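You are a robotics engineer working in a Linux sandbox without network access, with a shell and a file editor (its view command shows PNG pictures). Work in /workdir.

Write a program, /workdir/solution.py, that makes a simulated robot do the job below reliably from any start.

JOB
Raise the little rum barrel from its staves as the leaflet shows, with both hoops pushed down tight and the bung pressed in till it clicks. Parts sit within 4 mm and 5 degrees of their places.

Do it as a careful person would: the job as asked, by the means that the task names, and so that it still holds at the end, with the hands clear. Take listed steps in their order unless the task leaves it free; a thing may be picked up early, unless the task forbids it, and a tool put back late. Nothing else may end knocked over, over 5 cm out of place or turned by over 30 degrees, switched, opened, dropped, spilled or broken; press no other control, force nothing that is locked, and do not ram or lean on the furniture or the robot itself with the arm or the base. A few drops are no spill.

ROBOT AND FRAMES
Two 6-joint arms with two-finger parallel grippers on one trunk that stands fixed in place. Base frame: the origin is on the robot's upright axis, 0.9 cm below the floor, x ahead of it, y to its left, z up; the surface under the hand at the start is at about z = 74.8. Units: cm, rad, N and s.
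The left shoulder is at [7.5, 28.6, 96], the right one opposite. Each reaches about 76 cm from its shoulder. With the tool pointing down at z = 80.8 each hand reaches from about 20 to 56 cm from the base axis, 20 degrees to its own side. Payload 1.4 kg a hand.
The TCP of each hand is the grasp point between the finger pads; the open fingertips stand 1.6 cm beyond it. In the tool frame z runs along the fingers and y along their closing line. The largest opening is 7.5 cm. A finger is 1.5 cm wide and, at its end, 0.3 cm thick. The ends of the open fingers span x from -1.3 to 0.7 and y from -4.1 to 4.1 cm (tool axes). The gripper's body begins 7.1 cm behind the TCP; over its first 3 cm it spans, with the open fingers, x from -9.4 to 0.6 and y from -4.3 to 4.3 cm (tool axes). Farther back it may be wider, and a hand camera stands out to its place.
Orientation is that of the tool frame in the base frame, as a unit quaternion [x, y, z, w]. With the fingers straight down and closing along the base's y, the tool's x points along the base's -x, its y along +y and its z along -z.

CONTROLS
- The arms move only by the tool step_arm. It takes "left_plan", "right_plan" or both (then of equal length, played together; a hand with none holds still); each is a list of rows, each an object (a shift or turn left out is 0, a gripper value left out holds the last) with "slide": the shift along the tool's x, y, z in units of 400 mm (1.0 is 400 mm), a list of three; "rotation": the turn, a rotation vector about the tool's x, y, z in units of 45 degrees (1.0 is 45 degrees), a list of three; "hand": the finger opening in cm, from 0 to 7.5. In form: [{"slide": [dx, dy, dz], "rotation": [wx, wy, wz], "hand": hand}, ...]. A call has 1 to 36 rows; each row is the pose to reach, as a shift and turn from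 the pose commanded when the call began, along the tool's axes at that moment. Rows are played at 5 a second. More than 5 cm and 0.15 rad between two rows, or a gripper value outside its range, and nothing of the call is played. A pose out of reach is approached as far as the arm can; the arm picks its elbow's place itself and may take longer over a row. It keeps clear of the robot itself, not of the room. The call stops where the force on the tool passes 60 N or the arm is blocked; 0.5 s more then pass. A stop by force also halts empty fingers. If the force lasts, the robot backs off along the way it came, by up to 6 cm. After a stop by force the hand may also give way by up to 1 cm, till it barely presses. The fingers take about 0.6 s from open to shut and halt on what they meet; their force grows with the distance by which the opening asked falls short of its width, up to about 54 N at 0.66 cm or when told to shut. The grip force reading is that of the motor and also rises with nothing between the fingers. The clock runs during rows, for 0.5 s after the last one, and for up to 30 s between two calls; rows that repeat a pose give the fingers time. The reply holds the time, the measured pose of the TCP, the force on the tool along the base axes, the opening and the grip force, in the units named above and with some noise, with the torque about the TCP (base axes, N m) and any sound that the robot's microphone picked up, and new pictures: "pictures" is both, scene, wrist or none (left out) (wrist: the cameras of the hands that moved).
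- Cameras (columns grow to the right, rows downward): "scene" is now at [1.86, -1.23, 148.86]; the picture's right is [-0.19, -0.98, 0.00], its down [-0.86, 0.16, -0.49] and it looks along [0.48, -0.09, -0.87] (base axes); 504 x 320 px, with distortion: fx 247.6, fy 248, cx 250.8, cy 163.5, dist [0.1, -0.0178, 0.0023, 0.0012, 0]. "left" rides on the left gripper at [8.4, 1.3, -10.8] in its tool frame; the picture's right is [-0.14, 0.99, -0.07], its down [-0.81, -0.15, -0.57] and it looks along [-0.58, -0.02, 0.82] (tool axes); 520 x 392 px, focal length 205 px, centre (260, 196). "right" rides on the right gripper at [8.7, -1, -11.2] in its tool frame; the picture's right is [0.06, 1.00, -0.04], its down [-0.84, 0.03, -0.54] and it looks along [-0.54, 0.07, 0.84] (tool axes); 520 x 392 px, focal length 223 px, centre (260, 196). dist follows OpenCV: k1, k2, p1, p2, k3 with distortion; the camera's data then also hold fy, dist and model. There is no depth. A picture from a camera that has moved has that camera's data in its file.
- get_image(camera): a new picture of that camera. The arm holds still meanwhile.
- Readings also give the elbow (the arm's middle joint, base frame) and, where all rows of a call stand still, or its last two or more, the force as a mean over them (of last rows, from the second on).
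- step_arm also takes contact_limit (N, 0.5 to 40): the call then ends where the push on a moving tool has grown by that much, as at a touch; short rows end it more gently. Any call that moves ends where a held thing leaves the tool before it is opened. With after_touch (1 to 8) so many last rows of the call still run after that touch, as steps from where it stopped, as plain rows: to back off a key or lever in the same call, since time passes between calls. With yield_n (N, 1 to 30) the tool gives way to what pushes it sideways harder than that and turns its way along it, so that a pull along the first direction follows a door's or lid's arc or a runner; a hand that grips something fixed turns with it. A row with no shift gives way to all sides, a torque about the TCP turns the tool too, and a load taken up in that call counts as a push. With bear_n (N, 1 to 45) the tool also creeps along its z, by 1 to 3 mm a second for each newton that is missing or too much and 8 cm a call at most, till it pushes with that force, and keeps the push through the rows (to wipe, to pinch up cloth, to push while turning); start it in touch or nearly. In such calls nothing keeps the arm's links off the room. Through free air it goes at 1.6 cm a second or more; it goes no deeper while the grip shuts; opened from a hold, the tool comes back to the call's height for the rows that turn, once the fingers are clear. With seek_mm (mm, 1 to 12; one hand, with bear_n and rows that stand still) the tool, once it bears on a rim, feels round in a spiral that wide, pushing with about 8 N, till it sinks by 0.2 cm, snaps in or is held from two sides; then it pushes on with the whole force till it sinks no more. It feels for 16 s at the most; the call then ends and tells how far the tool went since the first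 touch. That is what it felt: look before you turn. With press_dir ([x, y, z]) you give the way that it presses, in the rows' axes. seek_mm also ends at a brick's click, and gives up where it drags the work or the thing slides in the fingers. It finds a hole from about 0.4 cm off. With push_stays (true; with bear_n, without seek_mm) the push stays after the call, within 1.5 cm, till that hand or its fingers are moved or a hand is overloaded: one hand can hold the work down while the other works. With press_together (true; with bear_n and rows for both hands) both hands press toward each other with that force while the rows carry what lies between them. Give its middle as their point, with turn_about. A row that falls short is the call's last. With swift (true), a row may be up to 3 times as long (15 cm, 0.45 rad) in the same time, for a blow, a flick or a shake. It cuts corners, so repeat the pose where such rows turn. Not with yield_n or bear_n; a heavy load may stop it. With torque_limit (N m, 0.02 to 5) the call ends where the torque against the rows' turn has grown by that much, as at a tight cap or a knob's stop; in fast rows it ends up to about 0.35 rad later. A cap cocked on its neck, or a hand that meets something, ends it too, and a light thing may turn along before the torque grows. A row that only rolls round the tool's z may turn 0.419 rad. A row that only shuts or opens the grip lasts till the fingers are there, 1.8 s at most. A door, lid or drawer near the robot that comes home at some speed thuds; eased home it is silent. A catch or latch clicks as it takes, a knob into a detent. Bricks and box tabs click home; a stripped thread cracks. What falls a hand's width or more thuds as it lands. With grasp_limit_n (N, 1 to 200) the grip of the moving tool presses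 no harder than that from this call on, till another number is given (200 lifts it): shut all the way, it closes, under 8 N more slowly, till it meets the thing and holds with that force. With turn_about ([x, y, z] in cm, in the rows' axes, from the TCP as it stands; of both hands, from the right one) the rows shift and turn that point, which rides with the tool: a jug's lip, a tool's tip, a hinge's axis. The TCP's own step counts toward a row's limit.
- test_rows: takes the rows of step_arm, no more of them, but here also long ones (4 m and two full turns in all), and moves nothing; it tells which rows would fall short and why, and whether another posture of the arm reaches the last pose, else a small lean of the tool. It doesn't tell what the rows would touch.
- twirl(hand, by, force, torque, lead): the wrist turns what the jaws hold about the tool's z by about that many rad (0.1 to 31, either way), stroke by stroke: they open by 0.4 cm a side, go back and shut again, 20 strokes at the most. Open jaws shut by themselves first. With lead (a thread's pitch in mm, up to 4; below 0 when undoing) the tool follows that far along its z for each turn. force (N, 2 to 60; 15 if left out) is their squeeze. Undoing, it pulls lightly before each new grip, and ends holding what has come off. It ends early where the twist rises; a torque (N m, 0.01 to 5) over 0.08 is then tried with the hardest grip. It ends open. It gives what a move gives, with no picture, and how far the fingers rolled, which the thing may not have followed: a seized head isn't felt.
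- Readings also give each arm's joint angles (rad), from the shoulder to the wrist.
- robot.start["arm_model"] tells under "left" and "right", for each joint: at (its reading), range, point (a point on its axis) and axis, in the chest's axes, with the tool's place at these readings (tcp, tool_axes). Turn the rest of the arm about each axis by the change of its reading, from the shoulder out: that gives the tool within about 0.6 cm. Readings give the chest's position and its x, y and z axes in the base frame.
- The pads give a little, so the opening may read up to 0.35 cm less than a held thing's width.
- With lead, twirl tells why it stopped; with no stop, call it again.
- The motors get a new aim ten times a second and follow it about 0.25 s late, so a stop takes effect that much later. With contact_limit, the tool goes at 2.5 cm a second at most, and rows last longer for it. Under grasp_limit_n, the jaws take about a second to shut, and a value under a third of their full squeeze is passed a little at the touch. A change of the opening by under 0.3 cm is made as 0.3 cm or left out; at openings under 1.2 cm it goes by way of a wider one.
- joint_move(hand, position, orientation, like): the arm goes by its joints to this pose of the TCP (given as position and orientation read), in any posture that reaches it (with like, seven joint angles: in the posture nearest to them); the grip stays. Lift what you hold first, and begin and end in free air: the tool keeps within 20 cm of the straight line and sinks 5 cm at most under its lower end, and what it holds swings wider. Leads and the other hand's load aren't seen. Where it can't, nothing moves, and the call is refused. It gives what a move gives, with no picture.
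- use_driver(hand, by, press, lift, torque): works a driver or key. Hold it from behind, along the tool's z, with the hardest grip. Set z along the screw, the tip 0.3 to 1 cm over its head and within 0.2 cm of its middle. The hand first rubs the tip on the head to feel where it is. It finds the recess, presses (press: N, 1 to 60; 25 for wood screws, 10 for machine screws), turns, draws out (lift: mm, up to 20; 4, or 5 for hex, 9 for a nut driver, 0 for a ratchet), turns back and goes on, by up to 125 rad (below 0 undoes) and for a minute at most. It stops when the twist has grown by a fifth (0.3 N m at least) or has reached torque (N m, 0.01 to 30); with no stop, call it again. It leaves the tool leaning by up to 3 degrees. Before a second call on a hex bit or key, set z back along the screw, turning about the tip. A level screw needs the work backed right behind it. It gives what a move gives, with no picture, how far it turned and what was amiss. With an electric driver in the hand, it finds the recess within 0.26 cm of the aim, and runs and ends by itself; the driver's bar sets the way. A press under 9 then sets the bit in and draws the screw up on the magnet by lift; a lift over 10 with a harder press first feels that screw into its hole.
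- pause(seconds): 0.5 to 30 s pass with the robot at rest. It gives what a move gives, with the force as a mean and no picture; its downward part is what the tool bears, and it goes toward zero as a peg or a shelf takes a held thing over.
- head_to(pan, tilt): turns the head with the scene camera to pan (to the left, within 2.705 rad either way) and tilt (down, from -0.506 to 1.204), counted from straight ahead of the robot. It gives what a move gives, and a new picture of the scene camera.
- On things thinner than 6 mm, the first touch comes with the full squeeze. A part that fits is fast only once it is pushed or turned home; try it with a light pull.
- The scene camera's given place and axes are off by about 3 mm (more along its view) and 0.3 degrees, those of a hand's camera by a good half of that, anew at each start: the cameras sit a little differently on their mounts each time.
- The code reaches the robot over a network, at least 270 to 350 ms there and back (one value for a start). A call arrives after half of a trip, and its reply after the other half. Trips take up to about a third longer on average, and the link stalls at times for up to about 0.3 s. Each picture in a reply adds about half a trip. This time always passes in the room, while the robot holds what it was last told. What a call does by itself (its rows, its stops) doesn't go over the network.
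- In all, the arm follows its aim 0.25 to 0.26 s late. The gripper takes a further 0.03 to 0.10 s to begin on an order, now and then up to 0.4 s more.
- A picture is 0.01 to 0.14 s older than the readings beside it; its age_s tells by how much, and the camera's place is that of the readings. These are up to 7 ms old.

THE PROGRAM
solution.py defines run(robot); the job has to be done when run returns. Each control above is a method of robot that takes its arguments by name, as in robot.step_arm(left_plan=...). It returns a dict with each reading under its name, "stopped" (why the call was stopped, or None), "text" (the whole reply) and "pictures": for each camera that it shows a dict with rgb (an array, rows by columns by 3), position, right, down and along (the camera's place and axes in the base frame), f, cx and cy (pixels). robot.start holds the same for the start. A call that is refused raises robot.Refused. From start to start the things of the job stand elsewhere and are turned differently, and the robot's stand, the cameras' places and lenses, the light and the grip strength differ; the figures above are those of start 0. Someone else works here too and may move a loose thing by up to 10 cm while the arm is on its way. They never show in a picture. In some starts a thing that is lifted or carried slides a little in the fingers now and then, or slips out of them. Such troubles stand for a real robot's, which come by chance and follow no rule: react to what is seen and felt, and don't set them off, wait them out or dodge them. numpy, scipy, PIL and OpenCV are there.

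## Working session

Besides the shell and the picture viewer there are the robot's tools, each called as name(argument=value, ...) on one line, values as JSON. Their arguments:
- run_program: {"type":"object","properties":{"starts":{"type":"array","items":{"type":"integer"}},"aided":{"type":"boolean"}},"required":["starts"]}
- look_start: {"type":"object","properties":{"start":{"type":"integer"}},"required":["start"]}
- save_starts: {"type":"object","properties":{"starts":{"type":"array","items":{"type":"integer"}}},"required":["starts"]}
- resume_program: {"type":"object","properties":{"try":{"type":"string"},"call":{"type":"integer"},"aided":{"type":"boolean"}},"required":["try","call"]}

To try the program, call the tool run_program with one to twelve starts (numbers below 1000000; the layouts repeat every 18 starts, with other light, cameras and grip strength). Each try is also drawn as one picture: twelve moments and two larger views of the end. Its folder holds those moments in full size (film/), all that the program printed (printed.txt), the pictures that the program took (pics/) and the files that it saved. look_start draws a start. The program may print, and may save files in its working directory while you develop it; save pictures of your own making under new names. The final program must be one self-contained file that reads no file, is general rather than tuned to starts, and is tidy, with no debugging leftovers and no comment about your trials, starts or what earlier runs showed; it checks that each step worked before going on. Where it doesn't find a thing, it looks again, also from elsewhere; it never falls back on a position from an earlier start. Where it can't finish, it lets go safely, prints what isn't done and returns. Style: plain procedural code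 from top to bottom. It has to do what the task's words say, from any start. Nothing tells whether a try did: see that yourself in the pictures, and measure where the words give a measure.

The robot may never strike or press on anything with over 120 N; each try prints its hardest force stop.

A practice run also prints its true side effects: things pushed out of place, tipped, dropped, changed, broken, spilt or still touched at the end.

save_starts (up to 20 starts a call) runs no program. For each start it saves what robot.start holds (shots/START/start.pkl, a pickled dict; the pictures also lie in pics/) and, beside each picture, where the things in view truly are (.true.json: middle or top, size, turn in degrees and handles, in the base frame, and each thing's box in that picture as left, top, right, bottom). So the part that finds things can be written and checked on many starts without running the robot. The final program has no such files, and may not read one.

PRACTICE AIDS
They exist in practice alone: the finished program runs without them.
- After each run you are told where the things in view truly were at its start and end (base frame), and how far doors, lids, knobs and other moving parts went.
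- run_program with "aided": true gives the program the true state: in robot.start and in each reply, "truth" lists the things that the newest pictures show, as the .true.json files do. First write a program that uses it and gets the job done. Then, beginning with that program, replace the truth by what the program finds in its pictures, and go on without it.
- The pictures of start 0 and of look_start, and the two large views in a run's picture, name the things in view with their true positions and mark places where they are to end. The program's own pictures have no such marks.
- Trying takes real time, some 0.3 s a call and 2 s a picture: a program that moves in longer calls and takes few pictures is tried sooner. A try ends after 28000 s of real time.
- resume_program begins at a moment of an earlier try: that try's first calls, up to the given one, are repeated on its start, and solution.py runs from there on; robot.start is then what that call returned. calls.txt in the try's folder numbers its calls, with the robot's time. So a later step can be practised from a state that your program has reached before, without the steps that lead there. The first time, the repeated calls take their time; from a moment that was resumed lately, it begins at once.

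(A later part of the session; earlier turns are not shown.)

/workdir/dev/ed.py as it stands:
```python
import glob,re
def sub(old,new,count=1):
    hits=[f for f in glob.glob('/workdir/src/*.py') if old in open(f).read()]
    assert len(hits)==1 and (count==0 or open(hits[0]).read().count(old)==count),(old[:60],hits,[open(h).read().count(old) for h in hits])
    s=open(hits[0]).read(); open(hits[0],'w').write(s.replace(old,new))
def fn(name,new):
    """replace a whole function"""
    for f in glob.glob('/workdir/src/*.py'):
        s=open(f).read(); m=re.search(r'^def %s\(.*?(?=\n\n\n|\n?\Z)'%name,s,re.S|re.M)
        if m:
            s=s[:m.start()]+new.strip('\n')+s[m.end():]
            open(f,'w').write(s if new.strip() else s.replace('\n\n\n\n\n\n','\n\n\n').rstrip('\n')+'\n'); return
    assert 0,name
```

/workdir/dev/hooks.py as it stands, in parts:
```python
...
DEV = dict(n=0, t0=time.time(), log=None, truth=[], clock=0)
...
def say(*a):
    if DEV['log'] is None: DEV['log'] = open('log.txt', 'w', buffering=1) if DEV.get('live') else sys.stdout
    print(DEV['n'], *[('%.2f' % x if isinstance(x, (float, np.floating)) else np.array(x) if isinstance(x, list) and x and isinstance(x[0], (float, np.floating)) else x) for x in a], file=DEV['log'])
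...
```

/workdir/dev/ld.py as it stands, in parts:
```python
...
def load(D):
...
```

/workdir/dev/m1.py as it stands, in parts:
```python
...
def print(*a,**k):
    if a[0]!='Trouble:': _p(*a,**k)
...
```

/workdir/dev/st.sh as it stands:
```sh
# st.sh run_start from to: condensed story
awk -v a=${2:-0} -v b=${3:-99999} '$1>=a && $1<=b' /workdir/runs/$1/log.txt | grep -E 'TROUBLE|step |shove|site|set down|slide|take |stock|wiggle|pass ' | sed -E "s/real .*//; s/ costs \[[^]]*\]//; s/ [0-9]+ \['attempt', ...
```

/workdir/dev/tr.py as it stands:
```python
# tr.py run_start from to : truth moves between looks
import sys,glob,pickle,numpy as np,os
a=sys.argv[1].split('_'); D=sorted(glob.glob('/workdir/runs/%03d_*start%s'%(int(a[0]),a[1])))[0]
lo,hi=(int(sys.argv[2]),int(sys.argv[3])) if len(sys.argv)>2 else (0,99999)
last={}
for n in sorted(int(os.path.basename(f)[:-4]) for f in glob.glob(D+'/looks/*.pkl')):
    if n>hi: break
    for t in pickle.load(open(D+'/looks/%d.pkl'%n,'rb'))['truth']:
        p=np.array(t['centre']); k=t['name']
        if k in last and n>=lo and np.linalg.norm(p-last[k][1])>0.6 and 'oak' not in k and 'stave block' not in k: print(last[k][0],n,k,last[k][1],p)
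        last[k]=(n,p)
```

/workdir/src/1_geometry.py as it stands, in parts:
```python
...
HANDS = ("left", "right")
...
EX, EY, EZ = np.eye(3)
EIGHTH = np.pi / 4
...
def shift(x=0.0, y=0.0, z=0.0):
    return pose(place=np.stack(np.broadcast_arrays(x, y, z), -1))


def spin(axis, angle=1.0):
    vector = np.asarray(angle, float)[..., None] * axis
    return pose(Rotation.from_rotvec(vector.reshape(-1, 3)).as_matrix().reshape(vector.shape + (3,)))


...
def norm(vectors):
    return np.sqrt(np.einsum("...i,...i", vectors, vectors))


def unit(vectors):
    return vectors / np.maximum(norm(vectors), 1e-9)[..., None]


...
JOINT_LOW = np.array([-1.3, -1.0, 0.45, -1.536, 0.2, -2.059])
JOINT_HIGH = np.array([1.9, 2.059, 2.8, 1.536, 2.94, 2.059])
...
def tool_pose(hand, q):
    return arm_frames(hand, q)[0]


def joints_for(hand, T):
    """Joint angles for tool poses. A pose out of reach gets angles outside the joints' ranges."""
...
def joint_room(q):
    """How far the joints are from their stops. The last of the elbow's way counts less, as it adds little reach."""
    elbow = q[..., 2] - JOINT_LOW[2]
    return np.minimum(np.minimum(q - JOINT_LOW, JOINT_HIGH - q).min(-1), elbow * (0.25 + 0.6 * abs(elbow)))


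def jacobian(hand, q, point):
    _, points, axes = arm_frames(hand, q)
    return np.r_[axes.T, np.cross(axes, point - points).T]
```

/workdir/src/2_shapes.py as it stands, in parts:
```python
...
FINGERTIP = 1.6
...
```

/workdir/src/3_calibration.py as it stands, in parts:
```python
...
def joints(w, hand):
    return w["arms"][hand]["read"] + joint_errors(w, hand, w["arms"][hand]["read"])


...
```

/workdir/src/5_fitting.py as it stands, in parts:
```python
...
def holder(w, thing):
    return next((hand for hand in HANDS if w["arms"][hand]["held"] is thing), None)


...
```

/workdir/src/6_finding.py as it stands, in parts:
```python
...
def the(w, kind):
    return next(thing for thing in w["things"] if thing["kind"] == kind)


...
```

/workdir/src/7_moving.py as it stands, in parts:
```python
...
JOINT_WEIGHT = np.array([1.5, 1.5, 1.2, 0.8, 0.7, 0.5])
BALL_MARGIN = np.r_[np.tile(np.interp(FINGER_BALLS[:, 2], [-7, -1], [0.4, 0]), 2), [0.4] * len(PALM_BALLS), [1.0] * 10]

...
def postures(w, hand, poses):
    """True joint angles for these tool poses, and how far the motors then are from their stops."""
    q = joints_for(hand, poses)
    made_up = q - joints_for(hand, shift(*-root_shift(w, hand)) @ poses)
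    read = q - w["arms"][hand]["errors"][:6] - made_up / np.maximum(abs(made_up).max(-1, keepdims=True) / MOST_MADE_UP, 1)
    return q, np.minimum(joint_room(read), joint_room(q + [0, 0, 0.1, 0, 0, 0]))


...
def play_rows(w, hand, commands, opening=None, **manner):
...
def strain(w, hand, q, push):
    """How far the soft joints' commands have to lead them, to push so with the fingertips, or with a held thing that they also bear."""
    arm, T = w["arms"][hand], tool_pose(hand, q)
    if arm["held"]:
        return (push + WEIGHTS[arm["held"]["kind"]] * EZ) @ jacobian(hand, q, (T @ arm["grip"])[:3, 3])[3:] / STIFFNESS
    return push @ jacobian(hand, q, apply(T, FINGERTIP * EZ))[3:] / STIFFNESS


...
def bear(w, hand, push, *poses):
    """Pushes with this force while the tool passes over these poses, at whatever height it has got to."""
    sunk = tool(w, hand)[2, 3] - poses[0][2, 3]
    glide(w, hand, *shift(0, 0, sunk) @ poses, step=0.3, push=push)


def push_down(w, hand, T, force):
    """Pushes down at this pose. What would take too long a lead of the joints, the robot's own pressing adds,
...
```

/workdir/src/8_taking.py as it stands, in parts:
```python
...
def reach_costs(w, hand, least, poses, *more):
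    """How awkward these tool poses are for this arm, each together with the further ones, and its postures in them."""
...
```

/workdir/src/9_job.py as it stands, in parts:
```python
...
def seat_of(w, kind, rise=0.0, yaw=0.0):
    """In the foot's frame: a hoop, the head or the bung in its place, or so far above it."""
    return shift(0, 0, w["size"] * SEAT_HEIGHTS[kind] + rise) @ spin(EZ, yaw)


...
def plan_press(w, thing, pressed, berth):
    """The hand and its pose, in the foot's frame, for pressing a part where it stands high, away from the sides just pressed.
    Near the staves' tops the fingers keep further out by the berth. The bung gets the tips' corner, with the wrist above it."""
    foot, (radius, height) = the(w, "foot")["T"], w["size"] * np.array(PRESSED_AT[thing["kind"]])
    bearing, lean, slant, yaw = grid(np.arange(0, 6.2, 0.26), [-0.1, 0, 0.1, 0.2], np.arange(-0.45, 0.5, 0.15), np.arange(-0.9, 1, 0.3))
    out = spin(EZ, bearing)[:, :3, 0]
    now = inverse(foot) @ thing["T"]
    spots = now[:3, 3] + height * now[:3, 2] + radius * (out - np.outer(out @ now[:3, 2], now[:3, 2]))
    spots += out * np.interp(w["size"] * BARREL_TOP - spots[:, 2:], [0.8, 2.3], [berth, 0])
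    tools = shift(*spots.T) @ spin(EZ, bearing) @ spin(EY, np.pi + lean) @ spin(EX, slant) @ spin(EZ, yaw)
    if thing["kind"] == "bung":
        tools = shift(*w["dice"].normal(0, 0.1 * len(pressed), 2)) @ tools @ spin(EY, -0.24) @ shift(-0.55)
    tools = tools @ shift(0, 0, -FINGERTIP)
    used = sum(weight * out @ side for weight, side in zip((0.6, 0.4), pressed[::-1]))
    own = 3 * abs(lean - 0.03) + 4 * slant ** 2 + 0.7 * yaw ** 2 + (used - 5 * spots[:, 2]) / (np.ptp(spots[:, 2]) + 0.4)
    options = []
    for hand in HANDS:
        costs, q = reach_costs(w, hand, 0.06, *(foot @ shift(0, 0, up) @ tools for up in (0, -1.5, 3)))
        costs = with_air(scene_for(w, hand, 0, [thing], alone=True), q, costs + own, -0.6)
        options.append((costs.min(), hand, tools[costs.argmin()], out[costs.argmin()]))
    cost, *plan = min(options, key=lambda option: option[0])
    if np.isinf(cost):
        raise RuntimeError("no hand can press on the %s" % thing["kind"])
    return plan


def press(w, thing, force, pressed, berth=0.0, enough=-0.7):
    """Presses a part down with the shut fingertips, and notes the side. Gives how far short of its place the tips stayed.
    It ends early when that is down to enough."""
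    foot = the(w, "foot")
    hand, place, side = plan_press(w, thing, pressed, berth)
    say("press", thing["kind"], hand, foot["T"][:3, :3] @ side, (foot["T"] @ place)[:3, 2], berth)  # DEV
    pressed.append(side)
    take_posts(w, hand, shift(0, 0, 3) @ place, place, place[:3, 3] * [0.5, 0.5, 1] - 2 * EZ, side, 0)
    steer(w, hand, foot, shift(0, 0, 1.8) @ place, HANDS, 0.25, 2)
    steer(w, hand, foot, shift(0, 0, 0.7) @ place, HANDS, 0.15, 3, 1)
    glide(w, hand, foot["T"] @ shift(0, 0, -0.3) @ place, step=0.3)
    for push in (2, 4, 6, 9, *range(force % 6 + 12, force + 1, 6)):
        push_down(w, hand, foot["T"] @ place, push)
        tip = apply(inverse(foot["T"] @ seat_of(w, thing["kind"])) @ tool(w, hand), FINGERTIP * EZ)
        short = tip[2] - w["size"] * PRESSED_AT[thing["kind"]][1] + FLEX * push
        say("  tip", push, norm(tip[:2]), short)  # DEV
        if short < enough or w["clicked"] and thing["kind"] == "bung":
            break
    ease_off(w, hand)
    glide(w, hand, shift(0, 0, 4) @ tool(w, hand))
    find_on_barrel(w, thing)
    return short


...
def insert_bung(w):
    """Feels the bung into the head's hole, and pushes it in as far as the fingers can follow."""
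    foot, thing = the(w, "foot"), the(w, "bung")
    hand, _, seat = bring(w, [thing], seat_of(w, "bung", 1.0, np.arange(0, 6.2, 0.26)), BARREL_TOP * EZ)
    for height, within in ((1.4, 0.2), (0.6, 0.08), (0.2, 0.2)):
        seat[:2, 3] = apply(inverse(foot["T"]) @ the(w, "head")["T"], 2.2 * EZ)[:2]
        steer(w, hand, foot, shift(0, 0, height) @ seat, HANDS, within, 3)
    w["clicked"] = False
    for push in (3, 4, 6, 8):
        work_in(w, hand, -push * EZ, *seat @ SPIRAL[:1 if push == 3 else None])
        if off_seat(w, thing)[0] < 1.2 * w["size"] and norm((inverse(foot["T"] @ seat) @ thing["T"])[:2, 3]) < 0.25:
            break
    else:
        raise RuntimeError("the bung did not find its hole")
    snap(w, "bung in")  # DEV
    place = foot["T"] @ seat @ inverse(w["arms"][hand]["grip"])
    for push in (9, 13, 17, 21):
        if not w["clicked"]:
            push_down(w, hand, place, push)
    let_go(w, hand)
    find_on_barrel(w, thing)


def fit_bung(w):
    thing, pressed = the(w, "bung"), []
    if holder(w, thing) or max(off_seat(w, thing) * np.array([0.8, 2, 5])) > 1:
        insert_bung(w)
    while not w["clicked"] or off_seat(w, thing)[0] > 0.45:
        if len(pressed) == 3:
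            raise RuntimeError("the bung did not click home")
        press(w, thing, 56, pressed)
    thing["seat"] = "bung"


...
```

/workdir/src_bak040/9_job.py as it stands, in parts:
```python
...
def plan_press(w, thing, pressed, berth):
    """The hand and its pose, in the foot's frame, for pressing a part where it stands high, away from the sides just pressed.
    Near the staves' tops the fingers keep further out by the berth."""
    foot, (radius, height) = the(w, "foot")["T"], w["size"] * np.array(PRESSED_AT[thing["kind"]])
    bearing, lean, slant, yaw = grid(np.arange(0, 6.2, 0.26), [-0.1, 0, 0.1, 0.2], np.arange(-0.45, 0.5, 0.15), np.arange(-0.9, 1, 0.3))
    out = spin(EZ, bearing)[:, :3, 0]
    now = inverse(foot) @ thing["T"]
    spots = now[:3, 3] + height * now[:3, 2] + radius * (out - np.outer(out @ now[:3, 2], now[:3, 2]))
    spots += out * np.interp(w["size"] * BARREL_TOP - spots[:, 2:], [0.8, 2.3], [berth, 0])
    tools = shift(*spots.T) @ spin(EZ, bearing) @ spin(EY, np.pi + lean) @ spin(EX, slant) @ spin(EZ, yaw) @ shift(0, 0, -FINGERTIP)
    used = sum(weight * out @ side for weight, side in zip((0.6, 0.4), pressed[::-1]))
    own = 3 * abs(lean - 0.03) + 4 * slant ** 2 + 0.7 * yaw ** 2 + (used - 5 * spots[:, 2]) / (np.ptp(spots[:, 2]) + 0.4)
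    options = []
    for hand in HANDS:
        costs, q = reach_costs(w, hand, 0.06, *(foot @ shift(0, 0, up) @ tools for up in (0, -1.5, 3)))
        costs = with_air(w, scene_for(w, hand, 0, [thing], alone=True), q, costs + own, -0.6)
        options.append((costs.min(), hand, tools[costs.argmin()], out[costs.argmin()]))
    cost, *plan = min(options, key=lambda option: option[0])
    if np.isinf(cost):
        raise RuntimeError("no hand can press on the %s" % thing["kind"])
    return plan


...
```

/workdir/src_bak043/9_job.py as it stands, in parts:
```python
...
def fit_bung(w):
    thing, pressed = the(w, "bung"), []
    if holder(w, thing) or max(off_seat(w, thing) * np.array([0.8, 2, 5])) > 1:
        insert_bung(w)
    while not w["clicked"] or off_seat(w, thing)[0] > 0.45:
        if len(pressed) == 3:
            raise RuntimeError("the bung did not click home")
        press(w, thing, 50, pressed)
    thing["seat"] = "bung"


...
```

```bash
cd /workdir; for s in 72 76 78 80 83 84 85 86 89; do grep "take bung" runs/044_start$s/log.txt | cut -c1-200;  awk '/SNAP bung in/{f=1;n=0} f&&n<7{print;n++}' runs/044_start$s/log.txt | grep " \. " | head -4 | cut -c1-110; done
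```

```text
1517 take bung [ 26.5  -44.2   75.08] right costs [inf 7.7] grip [0.28 0.49 3.13] [-0.2  -0.35 -0.91] 4.76
1562      . r [ 38.25 -12.37  97.46] op 2.62 F [4 1 8] e [  0   0  14 -12   4  -1]
1563      . r [ 38.2  -12.39  97.18] op 2.62 F [ 0  0 10] e [ 0  2  8 -3  3 -1]
1564      . r [ 38.14 -12.43  96.99] op 2.62 F [ 1  1 16] e [-1 -1  7  1  3 -2]
1565      . r [ 38.05 -12.48  96.81] op 2.62 F [-1  0 20] e [-1  3  2 11  3 -2]
2109 take bung [ 42.62 -29.37  74.93] right costs [inf 8.5] grip [-0.86  0.11  2.51] [ 0.78 -0.1  -0.62] 4.42
2169      . r [41.78  2.79 93.36] op 2.24 F [2 2 8] e [-1  0  7  1  2 -3]
2170      . r [41.76  2.77 92.76] op 2.24 F [ 0  0 12] e [ 1 10 -3 17  5  1]
2171      . r [41.67  2.7  92.62] op 2.24 F [-2 -2 15] e [-1 -7  9  7  6 -1]
2172      . r [41.76  2.78 92.62] op 2.24 F [-2 -3 18] e [ -2  -1 -10  30   4  -2]
1677 take bung [ 40.66 -43.3   74.88] right costs [inf 7.6] grip [-0.4  -0.4   3.04] [ 0.29  0.29 -0.91] 4.64
1733      . r [37.54 -0.54 96.53] op 2.46 F [1 0 7] e [ 1  5 -2  5  7  1]
1734      . r [37.36 -0.74 96.02] op 2.46 F [-1 -2 10] e [-1 -2 19 -6  4 -3]
1735      . r [37.36 -0.77 95.88] op 2.46 F [-1 -1 16] e [ 2  2 -1 16  6 -1]
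1736      . r [37.24 -0.92 95.68] op 2.46 F [ 0  0 20] e [ 0 -5 10 13  8 -3]
71 take bung [70.23 -6.29 74.43] right costs [inf 19.] grip [-0.64 -0.14  2.63] [ 0.57  0.33 -0.75] 3.49
1742 take bung [ 52.4  -30.36  74.51] right costs [inf 7.9] grip [-0.29  0.7   2.73] [ 0.25 -0.6  -0.76] 4.49
1782      . r [45.72  7.49 95.03] op 2.30 F [ 3  2 11] e [ 2 -1  9 -1  2  2]
1783      . r [45.61  7.32 94.5 ] op 2.30 F [-2  0 12] e [ 0  5  3 14 -3 -2]
1784      . r [45.54  7.27 94.25] op 2.30 F [-2 -2 15] e [ 1 -8 15  6 -4 -2]
1785      . r [45.57  7.28 94.27] op 2.30 F [-5 -4 18] e [ 0 -3 -5 26 -3 -1]
1252 take bung [ 28.92 -38.63  74.42] right costs [inf 7.7] grip [0.15 0.55 2.97] [-0.11 -0.39 -0.91] 4.55
1302      . r [37.81 -2.56 95.38] op 2.38 F [ 2  2 10] e [ 0  6 -3  6  2 -2]
1303      . r [37.72 -2.6  95.24] op 2.38 F [ 1  1 12] e [ 1 -4 10 -3  0 -1]
1304      . r [37.75 -2.66 94.8 ] op 2.38 F [ 0  0 17] e [ 3 11 -2 10  6 -1]
1305      . r [37.63 -2.77 94.71] op 2.38 F [-1 -2 19] e [-2 -8 14  0  7 -1]
1413 take bung [ 22.49 -30.52  74.86] right costs [12.5  8.3] grip [0.05 0.05 3.04] [-0.2  -0.2  -0.96] 4.42
1467      . r [38.15 -0.12 95.22] op 2.25 F [3 2 8] e [ 2 -1  8 -8 11  5]
1468      . r [38.08 -0.15 94.7 ] op 2.25 F [-4 -2 10] e [  1   3  15 -13   7  -1]
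1469      . r [38.1  -0.16 94.58] op 2.25 F [ 0  0 17] e [1 1 0 2 9 1]
1470      . r [38.07 -0.2  94.33] op 2.25 F [-1  0 20] e [ 1 -3 10 -6 10 -1]
1180 take bung [ 33.56 -26.3   73.22] right costs [inf 6.5] grip [ 0.07 -0.56  2.94] [-0.05  0.4  -0.91] 4.52
1229      . r [ 44.33 -16.63  93.9 ] op 2.37 F [3 0 6] e [-1  8  8 -4 -5 -2]
1230      . r [ 44.27 -16.64  93.57] op 2.37 F [ 2  0 12] e [ 0 -1 12 -6 -4 -1]
1231      . r [ 44.22 -16.65  93.12] op 2.37 F [-1  0 15] e [-2 10  2  8 -4  0] heard: snap
1233      . r [ 44.44 -16.6   93.41] op 3.07 F [0 0 1] e [-1  2 -1  2 -1  1]
1290 take bung [ 34.04 -22.35  74.42] right costs [7.9 7.5] grip [-0.07 -0.56  3.15] [ 0.05  0.4  -0.91] 4.78
1347      . r [38.52 -0.78 97.35] op 2.60 F [-2 -1  8] e [-3  1  5 -1 -2 -5]
1348      . r [38.51 -0.85 97.16] op 2.60 F [ 2  1 13] e [ 2 -1  7 -1  5  0]
1349      . r [38.42 -0.89 96.71] op 2.60 F [-1  0 16] e [ 1  5  8  2  1 -2]
1350      . r [38.29 -0.96 96.51] op 2.60 F [ 0  0 20] e [ 1 -5 13  3 -1 -2]
1676 take bung [ 31.33 -27.5   74.08] right costs [11.7  7.7] grip [-0.   -0.57  3.18] [ 0.    0.41 -0.91] 4.82
1721      . r [38.27 -4.37 96.59] op 2.66 F [ 0 -1  4] e [-1 16  3  1 -2  2]
1722      . r [38.23 -4.43 96.37] op 2.66 F [ 2  1 13] e [ 2 -3 11 -5  0  1]
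1723      . r [38.16 -4.47 96.17] op 2.66 F [-3 -2 15] e [-1  4  0 11 -2  1]
1724      . r [38.06 -4.53 95.87] op 2.66 F [ 0  1 19] e [-1 -1 11  4 -4  2]
```

```bash
cd /workdir && grep -n "would not go into its slot" src/9_job.py && python3 - <<'E'
exec(open('/workdir/dev/ed.py').read())
sub('''    Near the staves' tops the fingers keep further out by the berth. The bung gets the tips' corner, with the wrist above it."""''',
'''    Near the staves' tops the fingers keep further out by the berth. On the bung they stand square, so that it can't tip."""''')
sub('''    tools = shift(*spots.T) @ spin(EZ, bearing) @ spin(EY, np.pi + lean) @ spin(EX, slant) @ spin(EZ, yaw)
    if thing["kind"] == "bung":
        tools = shift(*w["dice"].normal(0, 0.1 * len(pressed), 2)) @ tools @ spin(EY, -0.24) @ shift(-0.55)
    tools = tools @ shift(0, 0, -FINGERTIP)
''','''    tools = shift(*spots.T) @ spin(EZ, bearing) @ spin(EY, np.pi + lean) @ spin(EX, slant) @ spin(EZ, yaw) @ shift(0, 0, -FINGERTIP)
''')
sub('''    options = []
    for hand in HANDS:
        costs, q = reach_costs(w, hand, 0.06, *(foot @ shift(0, 0, up) @ tools for up in (0, -1.5, 3)))''',
'''    if thing["kind"] == "bung":
        own = 40 * np.hypot(lean, slant) + w["dice"].uniform(0, 0.3 * len(pressed), len(lean))
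    options = []
    for hand in HANDS:
        costs, q = reach_costs(w, hand, 0.06, *(foot @ shift(0, 0, up) @ tools for up in (0, -1.5, 3)))''')
sub('''place[:3, 3] * [0.5, 0.5, 1] - 2 * EZ, side, 0)''','''place[:3, 3] * [0.5, 0.5, 1] - 2 * EZ, side, 1.2 * (thing["kind"] == "bung"))''')
sub('''    for push in (9, 13, 17, 21):
        if not w["clicked"]:
            push_down(w, hand, place, push)''','''    for push in (9, 13, 17, 22, 28, 34, 40):
        if not (w["clicked"] or w["arms"][hand]["adrift"]):
            push_down(w, hand, place, push)''')
sub('press(w, thing, 56, pressed)','press(w, thing, 50, pressed)')
E
cat > dev/t25.py <<'E'
exec(open('/workdir/dev/ld.py').read())
import re
for D in sorted(glob.glob('/workdir/runs/04[014]_*')):
    m=re.search(r'(\d+) SNAP bung in',open(D+'/log.txt').read())
    if not m: continue
    w=pickle.load(open(D+'/snap%s.pkl'%m.group(1),'rb')); w['grips']={}
    t=the(w,'bung'); h=holder(w,t); arm=w['arms'][h]; q=joints(w,h)
    def lim(h,q):
        give=strain(w,h,q,-EZ)-strain(w,h,q,0*EZ); return 0.24/abs(give).max(),13/norm(jacobian(h,q,tool_pose(h,q)[:3,3])[3:]@give)
    a=lim(h,q); arm['held']=None; F=the(w,'foot')['T']; t['T']=F@seat_of(w,'bung',0.45)
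    h,place,side=plan_press(w,t,[],0); q,room=postures(w,h,F@place)
    print(D[-11:],F[:2,3],'in hand',np.array(a),h,(F@place)[:3,2],q,'room %.2f'%room,np.array(lim(h,q)))
E
python3 dev/t25.py
```

```text
276:        raise RuntimeError("the %s would not go into its slot" % thing["kind"])
040_start42 [38.67 -0.07] in hand [24.   22.73] left [ 0.06 -0.08 -1.  ] [0.64 0.51 1.22 1.32 1.55 1.98] room 0.08 [45.52 31.74]
040_start43 [ 43.01 -12.  ] in hand [49.17 39.98] right [ 0.07  0.08 -0.99] [0.32 0.42 1.41 1.23 1.52 1.7 ] room 0.27 [45.75 35.8 ]
040_start47 [38.27 -2.33] in hand [26.53 24.5 ] left [ 0.1  -0.12 -0.99] [ 0.88  0.51  1.26  1.21  1.57 -1.88] room 0.15 [44.22 28.92]
040_start49 [ 44.12 -16.14] in hand [49.67 39.74] right [ 0. -0. -1.] [ 0.45  0.45  1.39  1.3   1.57 -1.93] room 0.12 [50.15 39.76]
041_start55 [47.9 -2.5] in hand [19.3  23.19] right [ 0.19  0.08 -0.98] [ 0.68  0.67  0.96  1.31  1.63 -1.95] room 0.11 [36.93 24.94]
041_start57 [40.56  2.42] in hand [25.61 22.42] left [ 0.09 -0.04 -0.99] [ 0.78  0.51  1.25  1.29  1.61 -1.89] room 0.17 [45.87 32.13]
041_start59 [44.08 -6.48] in hand [19.26 25.17] right [ 0.13  0.07 -0.99] [0.46 0.49 1.24 1.26 1.57 1.84] room 0.17 [45.12 30.22]
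041_start63 [41.66 11.13] in hand [24.36 19.9 ] left [ 0.1  -0.02 -0.99] [ 0.61  0.37  1.44  1.24  1.61 -1.8 ] room 0.26 [48.01 35.8 ]
041_start69 [41.81 -1.72] in hand [28.84 24.59] left [ 0.13 -0.08 -0.99] [ 0.83  0.63  1.06  1.3   1.61 -1.86] room 0.10 [42.19 28.05]
041_start70 [41.07  0.28] in hand [25.59 22.58] left [ 0.06 -0.09 -0.99] [0.6  0.59 1.16 1.29 1.53 1.85] room 0.21 [44.1  30.92]
041_start71 [39.54 -3.85] in hand [26.11 24.71] right [ 0.09  0.04 -1.  ] [ 0.77  0.44  1.3   1.31  1.6  -1.94] room 0.12 [47.56 33.56]
044_start72 [ 38.76 -12.08] in hand [40.37 34.05] right [ 0.07  0.07 -1.  ] [0.37 0.25 1.52 1.27 1.53 1.78] room 0.23 [48.37 39.22]
044_start76 [42.15  3.83] in hand [15.88 16.14] left [ 0.09 -0.02 -1.  ] [ 0.74  0.57  1.23  1.25  1.62 -1.76] room 0.25 [45.25 32.51]
044_start78 [38.08 -0.02] in hand [33.85 27.77] left [ 0.07 -0.07 -1.  ] [0.66 0.48 1.26 1.31 1.55 2.  ] room 0.06 [46.02 31.94]
044_start80 [46.09  8.09] in hand [18.73 16.6 ] left [ 0.06 -0.08 -0.99] [0.38 0.62 1.1  1.34 1.52 1.74] room 0.20 [44.23 32.22]
044_start83 [38.08 -2.2 ] in hand [38.31 29.62] left [ 0.12 -0.1  -0.99] [0.69 0.5  1.28 1.21 1.57 1.92] room 0.14 [44.45 28.83]
044_start84 [37.97  0.14] in hand [27.73 32.83] right [ 0.04  0.1  -0.99] [0.63 0.5  1.3  1.25 1.52 1.85] room 0.17 [46.06 32.14]
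044_start85 [ 44.99 -16.46] in hand [35.16 28.76] right [ 0. -0. -1.] [ 0.44  0.48  1.35  1.32  1.57 -1.95] room 0.10 [49.21 39.03]
044_start86 [38.97 -0.21] in hand [37.49 29.1 ] right [ 0.1   0.11 -0.99] [0.63 0.47 1.26 1.27 1.53 1.91] room 0.14 [45.51 29.96]
044_start89 [38.7  -4.03] in hand [37.55 30.29] right [ 0.09  0.04 -0.99] [ 0.79  0.41  1.34  1.3   1.61 -1.9 ] room 0.16 [48.63 34.28]
```

```bash
cd /workdir && sh dev/st.sh 044_start79 0 1100 200 | grep -v "SNAP\|pass" | cut -c1-170; python3 dev/tr.py 44_79 560 1100 | cut -c1-100 | head -60
```

```text
38 stock foot:77 stav:92 stav:79 head:93 o94 tap :88 o85 o85 o84 o79 o79 o85 bung:78 wide:72 smal:60 bung:94
38 site [ 43. -12.] ['head']
38 take head [ 33.45 -11.32 74.8 ] left grip [0.17 0.42 2.49] [-0.11 -0.26 -0.96] 4.95
49 TROUBLE the head slipped out of the left hand ['ready_foot place_foot move_part set_down fetch pick_up take lift glide follow play_rows check_hold']
116 stock foot:80 stav:91 stav:77 head:91 o93 tap :89 o84 o84 o91 o89 o85 o90 bung:79 wide:71 smal:64 bung:92
116 site [ 43. -12.] ['head']
116 take head [ 33.31 -11.29 74.75] right grip [ 0.14 -0.14 2.58] [ 0. 0. -1.] 4.95
128 set down head [ 41.65 -46.47 74.82]
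141 site [ 43. -12.] []
141 slide foot [ 50.82 -13.6 ] [ 43. -12.] 0.60 right 0.91
157 site [ 43.47 -11.96] []
157 take oak stave [31.63 -0.91 75.26] left grip [-1.27 0. -4.57] [1. 0. 0.] 6.62
167 set down oak stave [34.37 22.31 75.37]
199 take tap stave [39.39 11.7 76.39] right grip [ 0.5 0. -3.3] [-0.97 -0. 0.25] 6.62
278 take oak stave [ 35.42 -26.59 75.21] right grip [-1.27 0. -4.99] [1. 0. 0.] 6.62
363 TROUBLE the oak stave does not stand in its slot ['raise_stave']
369 take oak stave [ 40.95 -16.76 84.38] right grip [-1.01 -0.51 6.42] [ 0.19 0.39 -0.9 ] 3.38
451 take oak stave [34.37 22.28 75.24] left grip [-1.42 0. -4.62] [1. 0. 0.] 6.62
528 take oak stave [68.06 7.56 75.36] left grip [-1.02 0. -5.62] [0.73 0. 0.68] 6.62
535 TROUBLE the left hand stayed 0.9 cm off its aim ['raise_stave bring fetch pick_up take approach steer']
538 take oak stave [ 26.25 -36.32 75.27] right grip [-1.28 0. 3.66] [1. 0. 0.] 6.62
647 take oak stave [ 65.71 -23.15 75.18] right grip [-3.06 -1.98 -5.31] [ 0.43 0.7 -0.56] 6.00
658 TROUBLE the oak stave slipped out of the right hand ['raise_stave bring fetch pick_up take lift glide follow play_rows check_hold']
727 stock foot:81 stav:91 stav:86 head:91 o84 tap :63 o68 o73 o96 o88 o85 o75 bung:81 wide:71 smal:63 bung:93
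727 take oak stave [ 65.37 -24.59 75.23] right grip [-2.74 -1.75 -4.86] [ 0.62 0.74 -0.25] 6.00
737 TROUBLE the right arm was stopped: stopped in row 2 (right hand): the held thing left the tool; the commanded pose is now the measured one ['set_fingers play_rows']
740 TROUBLE the right hand missed its grip on the oak stave ['raise_stave bring fetch pick_up take close_on']
788 stock foot:80 stav:96 stav:79 head:93 o86 tap :65 o67 o70 o92 o85 o85 o75 bung:79 wide:71 smal:60 bung:93
788 take oak stave [ 65.86 -28.75 75.27] right grip [-2.68 -1.81 4.62] [0.64 0.76 0.1 ] 6.00
799 TROUBLE the right hand missed its grip on the oak stave ['raise_stave bring fetch pick_up take close_on']
801 take oak stave [ 63.35 -39.21 75.26] right grip [-1.2 0. 4.13] [0.88 0. 0.48] 6.62
808 TROUBLE the right hand stayed 1.0 cm off its aim ['raise_stave bring fetch pick_up take approach steer']
856 stock foot:79 stav:94 stav:76 head:92 o89 tap :66 o68 o72 o91 o71 o85 o70 bung:83 wide:70 smal:61 bung:94
856 take oak stave [67.91 7.55 75.28] left grip [-3.14 -1.75 -5.66] [0.62 0.74 0.25] 6.00
869 TROUBLE the left hand missed its grip on the oak stave ['raise_stave bring fetch pick_up take close_on']
871 shove oak stave [ 67.15 -29.43 75.25] to [ 68.44 -21.53 75.25] right 11.96 True
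950 stock foot:83 stav:93 stav:82 head:92 o97 tap :66 o67 o73 o91 o89 o91 o74 bung:84 wide:70 smal:62 bung:93
950 TROUBLE no hand could take the oak stave as it lay ['raise_stave bring fetch']
996 stock foot:80 stav:93 stav:76 head:92 o96 tap :66 o63 o71 o89 o84 o95 o77 bung:87 wide:72 smal:62 bung:94
996 take oak stave [61.24 14.46 75.26] left grip [-2.99 2.72 -6.06] [ 0.39 -0.92 -0.1 ] 6.00
1007 TROUBLE the left hand missed its grip on the oak stave ['raise_stave bring fetch pick_up take close_on']
1009 take oak stave [69.41 8.01 75.22] left grip [-3. -2.21 -6.06] [ 0.52 0.85 -0.1 ] 6.00
1022 TROUBLE the left hand missed its grip on the oak stave ['raise_stave bring fetch pick_up take close_on']
734 791 leaflet [ 81.2 -18.2  87.7] [ 82.7 -18.2  87.7]
```

```bash
cd /workdir && python3 - <<'E'
exec(open('/workdir/dev/ed.py').read())
sub(''' On the bung they stand square, so that it can't tip."""''',''' On the bung they stand as square as they can."""''')
sub('''        own = 40 * np.hypot(lean, slant) + w["dice"].uniform(0, 0.3 * len(pressed), len(lean))
''','''        own = abs(tools[:, 2, :2]) @ [30, 10] + w["dice"].uniform(0, len(pressed), len(tools))
        tools = tools @ shift(*np.clip(tools[:, 2, :2] * [3, 1], -0.5, 0.5).T)
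''')
sub(''', side, 1.2 * (thing["kind"] == "bung"))''',''', side, 0)''')
fn('push_down','''
def push_down(w, hand, T, force, sway=0.0):
    """Pushes down at this pose, and rocks sideways with this share of the force. What would take too long a lead of the joints,
    the robot's own pressing adds, along the way in which the soft arm has to be led for a straight push."""
    arm, q = w["arms"][hand], joints(w, hand)
    give, at_tool = strain(w, hand, q, -np.eye(3)) - strain(w, hand, q, 0 * EZ), jacobian(hand, q, T[:3, 3])[3:]
    led = min(force, 0.24 / abs(give[2]).max(), 13 / norm(at_tool @ give[2]))
    if not arm["adrift"] or not arm["push"].any():
        bear(w, hand, -led * EZ, T)
    aim, motors = arm["command"], joints_for(hand, arm["command"])
    rows = tool_pose(hand, np.clip(motors + sway * led * ROSETTE @ give[:2], JOINT_LOW - 0.02, JOINT_HIGH + 0.02))
    if force > led + 2 or arm["adrift"]:
        way, arm["adrift"] = unit(np.linalg.solve(at_tool @ np.linalg.inv(jacobian(hand, motors, aim[:3, 3]))[:, 3:], at_tool @ give[2])), True
        say("  creep", way)  # DEV
        play_rows(w, hand, rows, bear_n=float(np.clip(-way[2] * force, 1, 45)), push_stays=True, press_dir=(way @ aim[:3, :3]).tolist())
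    elif sway:
        play_rows(w, hand, rows)
''')
sub('''BALL_MARGIN = np.r_''','''ROSETTE = np.sin(np.arange(1, 25) * EIGHTH)[:, None] * spin(EZ, np.arange(24) * np.pi / 24)[:, :2, 0]
BALL_MARGIN = np.r_''')
sub('''        push_down(w, hand, foot["T"] @ place, push)
        tip''','''        push_down(w, hand, foot["T"] @ place, push, 0.2 * (thing["kind"] == "bung" and push > 15))
        tip''')
E
cat >> dev/t25.py <<'E'
    give=strain(w,h,q,-np.eye(3)); J=jacobian(h,q,tool_pose(h,q)[:3,3]); led=min(lim(h,q)); d=led*(give[2]+0.2*ROSETTE@give[:2])
    print('      tilt in tool',(F@place)[2,:2],'lead max %.1f cm %.2f rad'%(norm(d@J[3:].T).max(),norm(d@J[:3].T).max()),'room %.2f'%joint_room(q-w['arms'][h]['errors'][:6]+d).min())
E
python3 dev/t25.py | head -24; grep -n "^JOINT_" src/1_geometry.py
```

```text
040_start42 [38.67 -0.07] in hand [24.   22.73] left [ 0.14 -0.05 -0.99] [0.67 0.49 1.25 1.27 1.61 1.86] room 0.20 [45.27 30.84]
      tilt in tool [-0.   -0.15] lead max 16.1 cm 0.61 rad room -0.01
040_start43 [ 43.01 -12.  ] in hand [49.17 39.98] right [ 0.14  0.05 -0.99] [0.35 0.38 1.45 1.15 1.57 1.59] room 0.38 [49.17 34.05]
      tilt in tool [-0.    0.15] lead max 16.5 cm 0.63 rad room 0.13
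040_start47 [38.27 -2.33] in hand [26.53 24.5 ] left [ 0.14 -0.06 -0.99] [0.71 0.53 1.23 1.24 1.62 1.89] room 0.17 [44.02 29.43]
      tilt in tool [ 0.   -0.15] lead max 16.0 cm 0.59 rad room -0.03
040_start49 [ 44.12 -16.14] in hand [49.67 39.74] right [ 0. -0. -1.] [ 0.45  0.45  1.39  1.3   1.57 -1.93] room 0.12 [50.15 39.76]
      tilt in tool [ 0. -0.] lead max 17.0 cm 0.64 rad room 0.03
041_start55 [47.9 -2.5] in hand [19.3  23.19] right [ 0.28  0.11 -0.95] [0.51 0.61 1.07 1.16 1.61 1.69] room 0.35 [29.48 23.03]
      tilt in tool [-0.   0.3] lead max 15.3 cm 0.54 rad room 0.12
041_start57 [40.56  2.42] in hand [25.61 22.42] left [ 0.09 -0.13 -0.99] [ 0.76  0.48  1.29  1.22  1.54 -1.76] room 0.29 [45.61 30.98]
      tilt in tool [0.   0.15] lead max 16.4 cm 0.61 rad room 0.03
041_start59 [44.08 -6.48] in hand [19.26 25.17] right [ 0.08  0.12 -0.99] [ 0.63  0.49  1.22  1.28  1.52 -1.92] room 0.14 [44.89 30.42]
      tilt in tool [ 0.   -0.15] lead max 16.2 cm 0.61 rad room -0.02
041_start63 [41.66 11.13] in hand [24.36 19.9 ] left [ 0.15 -0.03 -0.99] [0.39 0.32 1.5  1.17 1.6  1.76] room 0.30 [50.17 33.61]
      tilt in tool [ 0.   -0.15] lead max 16.9 cm 0.65 rad room 0.07
041_start69 [41.81 -1.72] in hand [28.84 24.59] left [ 0.17 -0.06 -0.98] [0.65 0.6  1.09 1.27 1.62 1.87] room 0.19 [41.59 27.38]
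      tilt in tool [ 0.   -0.18] lead max 15.8 cm 0.58 rad room -0.03
041_start70 [41.07  0.28] in hand [25.59 22.58] left [ 0.09 -0.13 -0.99] [ 0.79  0.55  1.21  1.22  1.55 -1.74] room 0.27 [43.85 29.7 ]
      tilt in tool [0.   0.16] lead max 16.2 cm 0.59 rad room 0.03
041_start71 [39.54 -3.85] in hand [26.11 24.71] right [ 0.08  0.12 -0.99] [ 0.75  0.42  1.33  1.25  1.54 -1.82] room 0.24 [47.27 32.49]
      tilt in tool [ 0.   -0.14] lead max 16.3 cm 0.62 rad room 0.03
044_start72 [ 38.76 -12.08] in hand [40.37 34.05] right [ 0.11  0.1  -0.99] [ 0.61  0.21  1.57  1.21  1.55 -1.76] room 0.30 [52.75 36.43]
      tilt in tool [ 0.01 -0.15] lead max 17.0 cm 0.68 rad room 0.00
85:JOINT_LOW = np.array([-1.3, -1.0, 0.45, -1.536, 0.2, -2.059])
86:JOINT_HIGH = np.array([1.9, 2.059, 2.8, 1.536, 2.94, 2.059])
```

```bash
cd /workdir && python3 - <<'E'
exec(open('/workdir/dev/ed.py').read())
sub('''np.sin(np.arange(1, 25) * EIGHTH)[:, None] * spin(EZ, np.arange(24) * np.pi / 24)[:, :2, 0]''','''np.sin(np.arange(1, 31) * np.pi / 6)[:, None] * spin(EZ, np.arange(30) * np.pi / 30)[:, :2, 0]''')
sub('13 / norm(at_tool @ give[2])','(13 - 5 * sway) / norm(at_tool @ give[2])')
E
awk '$1>=528 && $1<=536 || $1>=647 && $1<=658 || $1>=727 && $1<=740 || $1>=788 && $1<=808 || $1>=856 && $1<=868' runs/044_start79/log.txt | cut -c1-140; cat dev/takes.py | head -30
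```

```text
528 placing [ inf 0.63]
528 take oak stave [68.06  7.56 75.36] left costs [ inf 12.1 11.  15.1  inf 12.7 15.9 11.2] grip [-1.02  0.   -5.62] [0.73 0.   0.68] 6.62
529      . l [63.82 15.19 80.69] op 6.46 F [3 1 1] e [ 1 -6  3 -3 -1  1]
531     look l oak  86/87 oak  87/94 stav 58/71
532      . l [65.04 13.46 78.46] op 6.46 F [4 0 1] e [-1 -1 -6 -4 -1  2]
533     look l oak  85/88 oak  84/88 stav 53/50
533   steer left miss 0.46 [-0.31  0.32 -0.11] [-0.29 -0.29  0.  ] [-0.11  0.01 -0.13]
534      . l [64.45 13.35 77.43] op 6.46 F [ 8  0 -2] e [ 2 11 -4  4 -1 -1]
535     look l oak  26/80 oak  69/85 stav 60/44 foot 69/131
535   steer left miss 0.91 [ 0.66 -0.41  0.46] [0.4  0.52 0.19] [0.04 0.04 0.2 ]
535 TROUBLE the left hand stayed 0.9 cm off its aim 8 ['attempt', 'raise_stave', 'bring', 'fetch', 'pick_up', 'take', 'approach', 'steer']
535 SNAP step stave 4 real 1155 s, clock 991, cpu 96, size 0.954
536      . l [64.36 13.32 81.96] op 6.46 F [ 7 -2 -2] e [-2 10 -8  4 -1 -1]
647 placing [0.9 0.7]
647 take oak stave [ 65.71 -23.15  75.18] right costs [ inf 11.9 13.9 14.5  inf 12.7] grip [-3.06 -1.98 -5.31] [ 0.43  0.7  -0.56] 6.00
648      . r [ 60.04 -20.92  80.39] op 6.02 F [-2  1  3] e [ 0 -3  2 10 -2  0]
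650     look r oak  94/62 stav 78/43
651      . r [ 62.05 -19.17  79.36] op 6.02 F [-3 -1  2] e [ 0 -4  1  5  3 -2]
652     look r oak  95/61 stav 51/48 oak  86/118
652   steer right miss 0.18 [ 0.03 -0.13 -0.12] [-0.23  0.06  0.08] [0. 0. 0.]
653      . r [ 63.39 -17.92  78.44] op 5.98 F [-2 -1  3] e [ 1 -3  5 -4  7  1]
654     look r oak  92/58 stav 67/41 oak  84/119
654   steer right miss 0.09 [ 0.   -0.06 -0.07] [ 0.05  0.45 -0.06] [0. 0. 0.]
655      . r [ 64.87 -16.66  78.49] op 6.02 F [-4 -2  1] e [  1  -2   5 -10   8   0]
656      . r [ 64.79 -16.61  78.25] op 0.74 F [-3 -2  1] e [ 2  1  2  0  7 -2]
657      . r [ 64.83 -16.53  83.81] op 0.00 F [0 0 0] e [ -3  16   3 -31  -4   1] stopped in row 9 (right hand): the held thing left the too
658 TROUBLE the oak stave slipped out of the right hand 11 ['attempt', 'raise_stave', 'bring', 'fetch', 'pick_up', 'take', 'lift', 'glide', 
658 SNAP step stave 5 real 1406 s, clock 1198, cpu 107, size 0.955
727   study o 5 -12.4/-11.9 o 24 -27.3/-33.5 o 17 -32.3/-31.4 o 17 -35.4/-33.7
727     look llllllllllrrrrrrrrrr wide 71/1145 foot 81/2162 stav 91/1076 oak  85/731 tap  63/479
727 stock foot:81 leaf:0 stav:91 stav:86 head:91 oak :84 tap :63 oak :68 oak :73 oak :96 oak :88 oak :85 oak :75 bung:81 wide:71 smal:63 bun
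727 placing [0.9 0.7]
727 take oak stave [ 65.37 -24.59  75.23] right costs [ inf 11.3 13.9 14.6  inf 12.2] grip [-2.74 -1.75 -4.86] [ 0.62  0.74 -0.25] 6.00
728      . r [ 64.28 -18.81  81.88] op 5.98 F [-2 -1  0] e [ 0 -7  8 -2  0  2]
730     look r oak  95/61
731      . r [ 66.18 -19.54  79.49] op 5.98 F [-3 -2  1] e [ 1 -1  2 -1 -6  2]
732     look r oak  95/61
732   steer right miss 0.15 [-0.13  0.05  0.07] [-0.09 -0.1   0.2 ] [0. 0. 0.]
733      . r [ 67.48 -20.2   78.3 ] op 5.98 F [-6 -1  1] e [  0  -7  11 -10  -3  -1]
734     look r oak  96/59
734   steer right miss 0.15 [-0.05 -0.13 -0.05] [ 0.06 -0.21  0.03] [0. 0. 0.]
735      . r [ 69.11 -20.82  78.24] op 5.98 F [-10  -2   1] e [ 0 -6  8 -2 -6 -1]
736      . r [ 69.28 -20.86  78.38] op 0.00 F [-1  0  1] e [ -1  -5   6 -11  -1  -1] stopped in row 2 (right hand): the held thing left the 
737 TROUBLE the right arm was stopped: stopped in row 2 (right hand): the held thing left the tool; the commanded pose is now the measured o
738      . r [ 69.29 -20.83  78.44] op 0.00 F [ 0 -1  0] e [  0  -7   7 -11  -3  -2]
739      . r [ 69.31 -20.85  78.48] op 6.02 F [1 0 0] e [ 0 -5  2 -7  0  0]
740      . r [ 65.8  -19.52  81.51] op 6.02 F [ 6  3 -1] e [ 1 10 -7 10  2  1]
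740 TROUBLE the right hand missed its grip on the oak stave 7 ['attempt', 'raise_stave', 'bring', 'fetch', 'pick_up', 'take', 'close_on']
740 SNAP step stave 5 real 1550 s, clock 1403, cpu 115, size 0.955
788   study o 3 -12.0/-10.0 o 30 -35.8/-43.8 o 22 -42.6/-40.0 o 21 -46.1/-44.7
788     look lllllllrrrrrrr wide 71/1201 foot 80/1468 stav 96/668 oak  85/620 tap  65/506
788 stock foot:80 leaf:0 stav:96 stav:79 head:93 oak :86 tap :65 oak :67 oak :70 oak :92 oak :85 oak :85 oak :75 bung:79 wide:71 smal:60 bun
788 placing [0.9 0.7]
788 take oak stave [ 65.86 -28.75  75.27] right costs [ inf 12.3 14.  14.5  inf 12.3] grip [-2.68 -1.81  4.62] [0.64 0.76 0.1 ] 6.00
789      . r [ 59.86 -28.81  82.43] op 5.95 F [-4 -2  1] e [  0 -10   6  -5  -2  -1]
791     look r stav 78/48 oak  90/104 oak  90/62
792      . r [ 60.87 -30.61  79.71] op 5.95 F [-1  0  1] e [-1 -5  4  2 -4 -2]
793     look r stav 90/26 oak  94/63 oak  83/92
793   steer right miss 0.07 [ 0.05  0.02 -0.05] [-0.24 -0.   -0.04] [0. 0. 0.]
794      . r [ 61.85 -31.68  78.33] op 5.95 F [-4  0  2] e [-1 -3  1  4  0 -1]
795     look r stav 91/21 oak  96/56 oak  80/79
795   steer right miss 0.12 [ 0.04 -0.11 -0.03] [ 0.07 -0.1  -0.13] [0. 0. 0.]
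796      . r [ 62.99 -32.98  78.31] op 5.95 F [-6  0  1] e [ 0 -6 11 -8  1  2]
797      . r [ 63.11 -32.96  78.39] op 0.00 F [-2 -2  1] e [ 0 -1 -4  7 -1 -2]
798      . r [ 63.11 -32.98  78.39] op 5.95 F [-3  0  1] e [-1 -1 -4  6 -1 -2]
799      . r [ 60.68 -30.38  81.6 ] op 5.95 F [ 6  1 -2] e [ 0  3  6 -6 -5 -3]
799 TROUBLE the right hand missed its grip on the oak stave 7 ['attempt', 'raise_stave', 'bring', 'fetch', 'pick_up', 'take', 'close_on']
799 SNAP step stave 5 real 1657 s, clock 1540, cpu 122, size 0.955
800      . r [ 32.78 -42.81 106.48] op 5.95 F [ 2 -1  2] e [ 4 -3 -1 -1  1  5]
801 placing [0.9 0.7]
801 take oak stave [ 63.35 -39.21  75.26] right costs [ inf 12.7 14.  14.5  inf 12.4] grip [-1.2   0.    4.13] [0.88 0.   0.48] 6.62
802      . r [ 64.52 -38.33  81.14] op 6.66 F [-9  0  0] e [  1 -11  14  -6   2  -1]
804     look r stav 77/23 oak  78/90 oak  10/104
805      . r [ 66.76 -38.1   78.96] op 6.66 F [-8  1  1] e [  1 -19  13 -16  -3   3]
806     look r oak  29/85 oak  9/104
806   steer right miss 0.99 [-0.87  0.01 -0.47] [ 0.16 -1.4  -0.32] [-0.17 -0.05 -0.3 ]
807      . r [ 67.01 -38.1   78.93] op 6.66 F [3 0 4] e [  0  -5 -21  -8  -6  -2]
808     look r oak  24/83 oak  6/104
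808   steer right miss 1.02 [-0.99 -0.03 -0.25] [ 0.01 -1.9  -0.29] [-0.3  -0.12 -0.3 ]
808 TROUBLE the right hand stayed 1.0 cm off its aim 8 ['attempt', 'raise_stave', 'bring', 'fetch', 'pick_up', 'take', 'approach', 'steer']
808 SNAP step stave 5 real 1675 s, clock 1561, cpu 123, size 0.955
856   study o 6 -10.9/-9.0 o 36 -44.2/-54.2 o 4 -10.8/-10.4 o 26 -57.6/-55.3
856     look lllllllrrrrrrr wide 70/1190 foot 79/1355 stav 94/780 oak  85/674 tap  66/457
856 stock foot:79 leaf:0 stav:94 stav:76 head:92 oak :89 tap :66 oak :68 oak :72 oak :91 oak :71 oak :85 oak :70 bung:83 wide:70 smal:61 bun
856 placing [0.9  0.71]
856 take oak stave [67.91  7.55 75.28] left costs [ inf  inf 14.  14.5] grip [-3.14 -1.75 -5.66] [0.62 0.74 0.25] 6.00
857      . l [59.48 10.58 81.46] op 5.95 F [-2  2  1] e [ 2 -3  1  5  1  6]
859     look l oak  94/91 oak  91/98
860      . l [61.83 11.12 79.62] op 5.95 F [-5  2  2] e [ 0 -5  8 -2 -4  2]
861     look l oak  97/80 oak  91/98
861   steer left miss 0.10 [ 0.03 -0.06 -0.07] [ 0.3  -0.01 -0.2 ] [0. 0. 0.]
862      . l [63.57 11.31 78.9 ] op 5.95 F [-4  2  2] e [  1 -13  10  -5  -5  -1]
863     look l oak  96/74 oak  88/91
863   steer left miss 0.52 [-0.29  0.37 -0.21] [-0.24 -0.53 -0.44] [-0.    0.05 -0.19]
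864      . l [63.69 11.22 78.92] op 5.95 F [-2  1  2] e [  1 -14   2  -1  -3   2]
865     look l oak  96/74 oak  89/91
865   steer left miss 0.54 [-0.29  0.41 -0.2 ] [-0.38 -0.47 -0.53] [-0.06  0.14 -0.3 ]
866      . l [65.01 11.52 78.84] op 5.95 F [-5  2  1] e [  0  -9   6 -11  -9  -1]
867      . l [64.9  11.8  78.41] op 0.00 F [-3  2  2] e [-3 -2  0  3 -8 -4]
868      . l [65.16 11.7  78.85] op 5.95 F [1 1 0] e [-1 -4 -7 -2 -4  0]
import glob,re,sys
for f in sorted(sum([glob.glob('/workdir/runs/%s*/log.txt'%a) for a in sys.argv[2:]],[])):
    L=open(f).read().split('\n')
    for i,l in enumerate(L):
        if re.match(r'\d+ take (oak|tap)',l):
            out='?'
            for m in L[i+1:i+60]:
                if 'TROUBLE' in m: out=m.split('TROUBLE')[1].split('[')[0]; break
                if 'inspect' in m: out='ok'+m.split('inspect')[1]; break
            l=re.sub(r' +',' ',re.sub(r'costs \[[^]]*\]','',l))
            if re.search(sys.argv[1],l+' => '+out): print(f.split('/')[-2][:3]+'_'+f.split('start')[1][:2],l[:110],'=>',re.sub(' +',' ',out)[:60])
```

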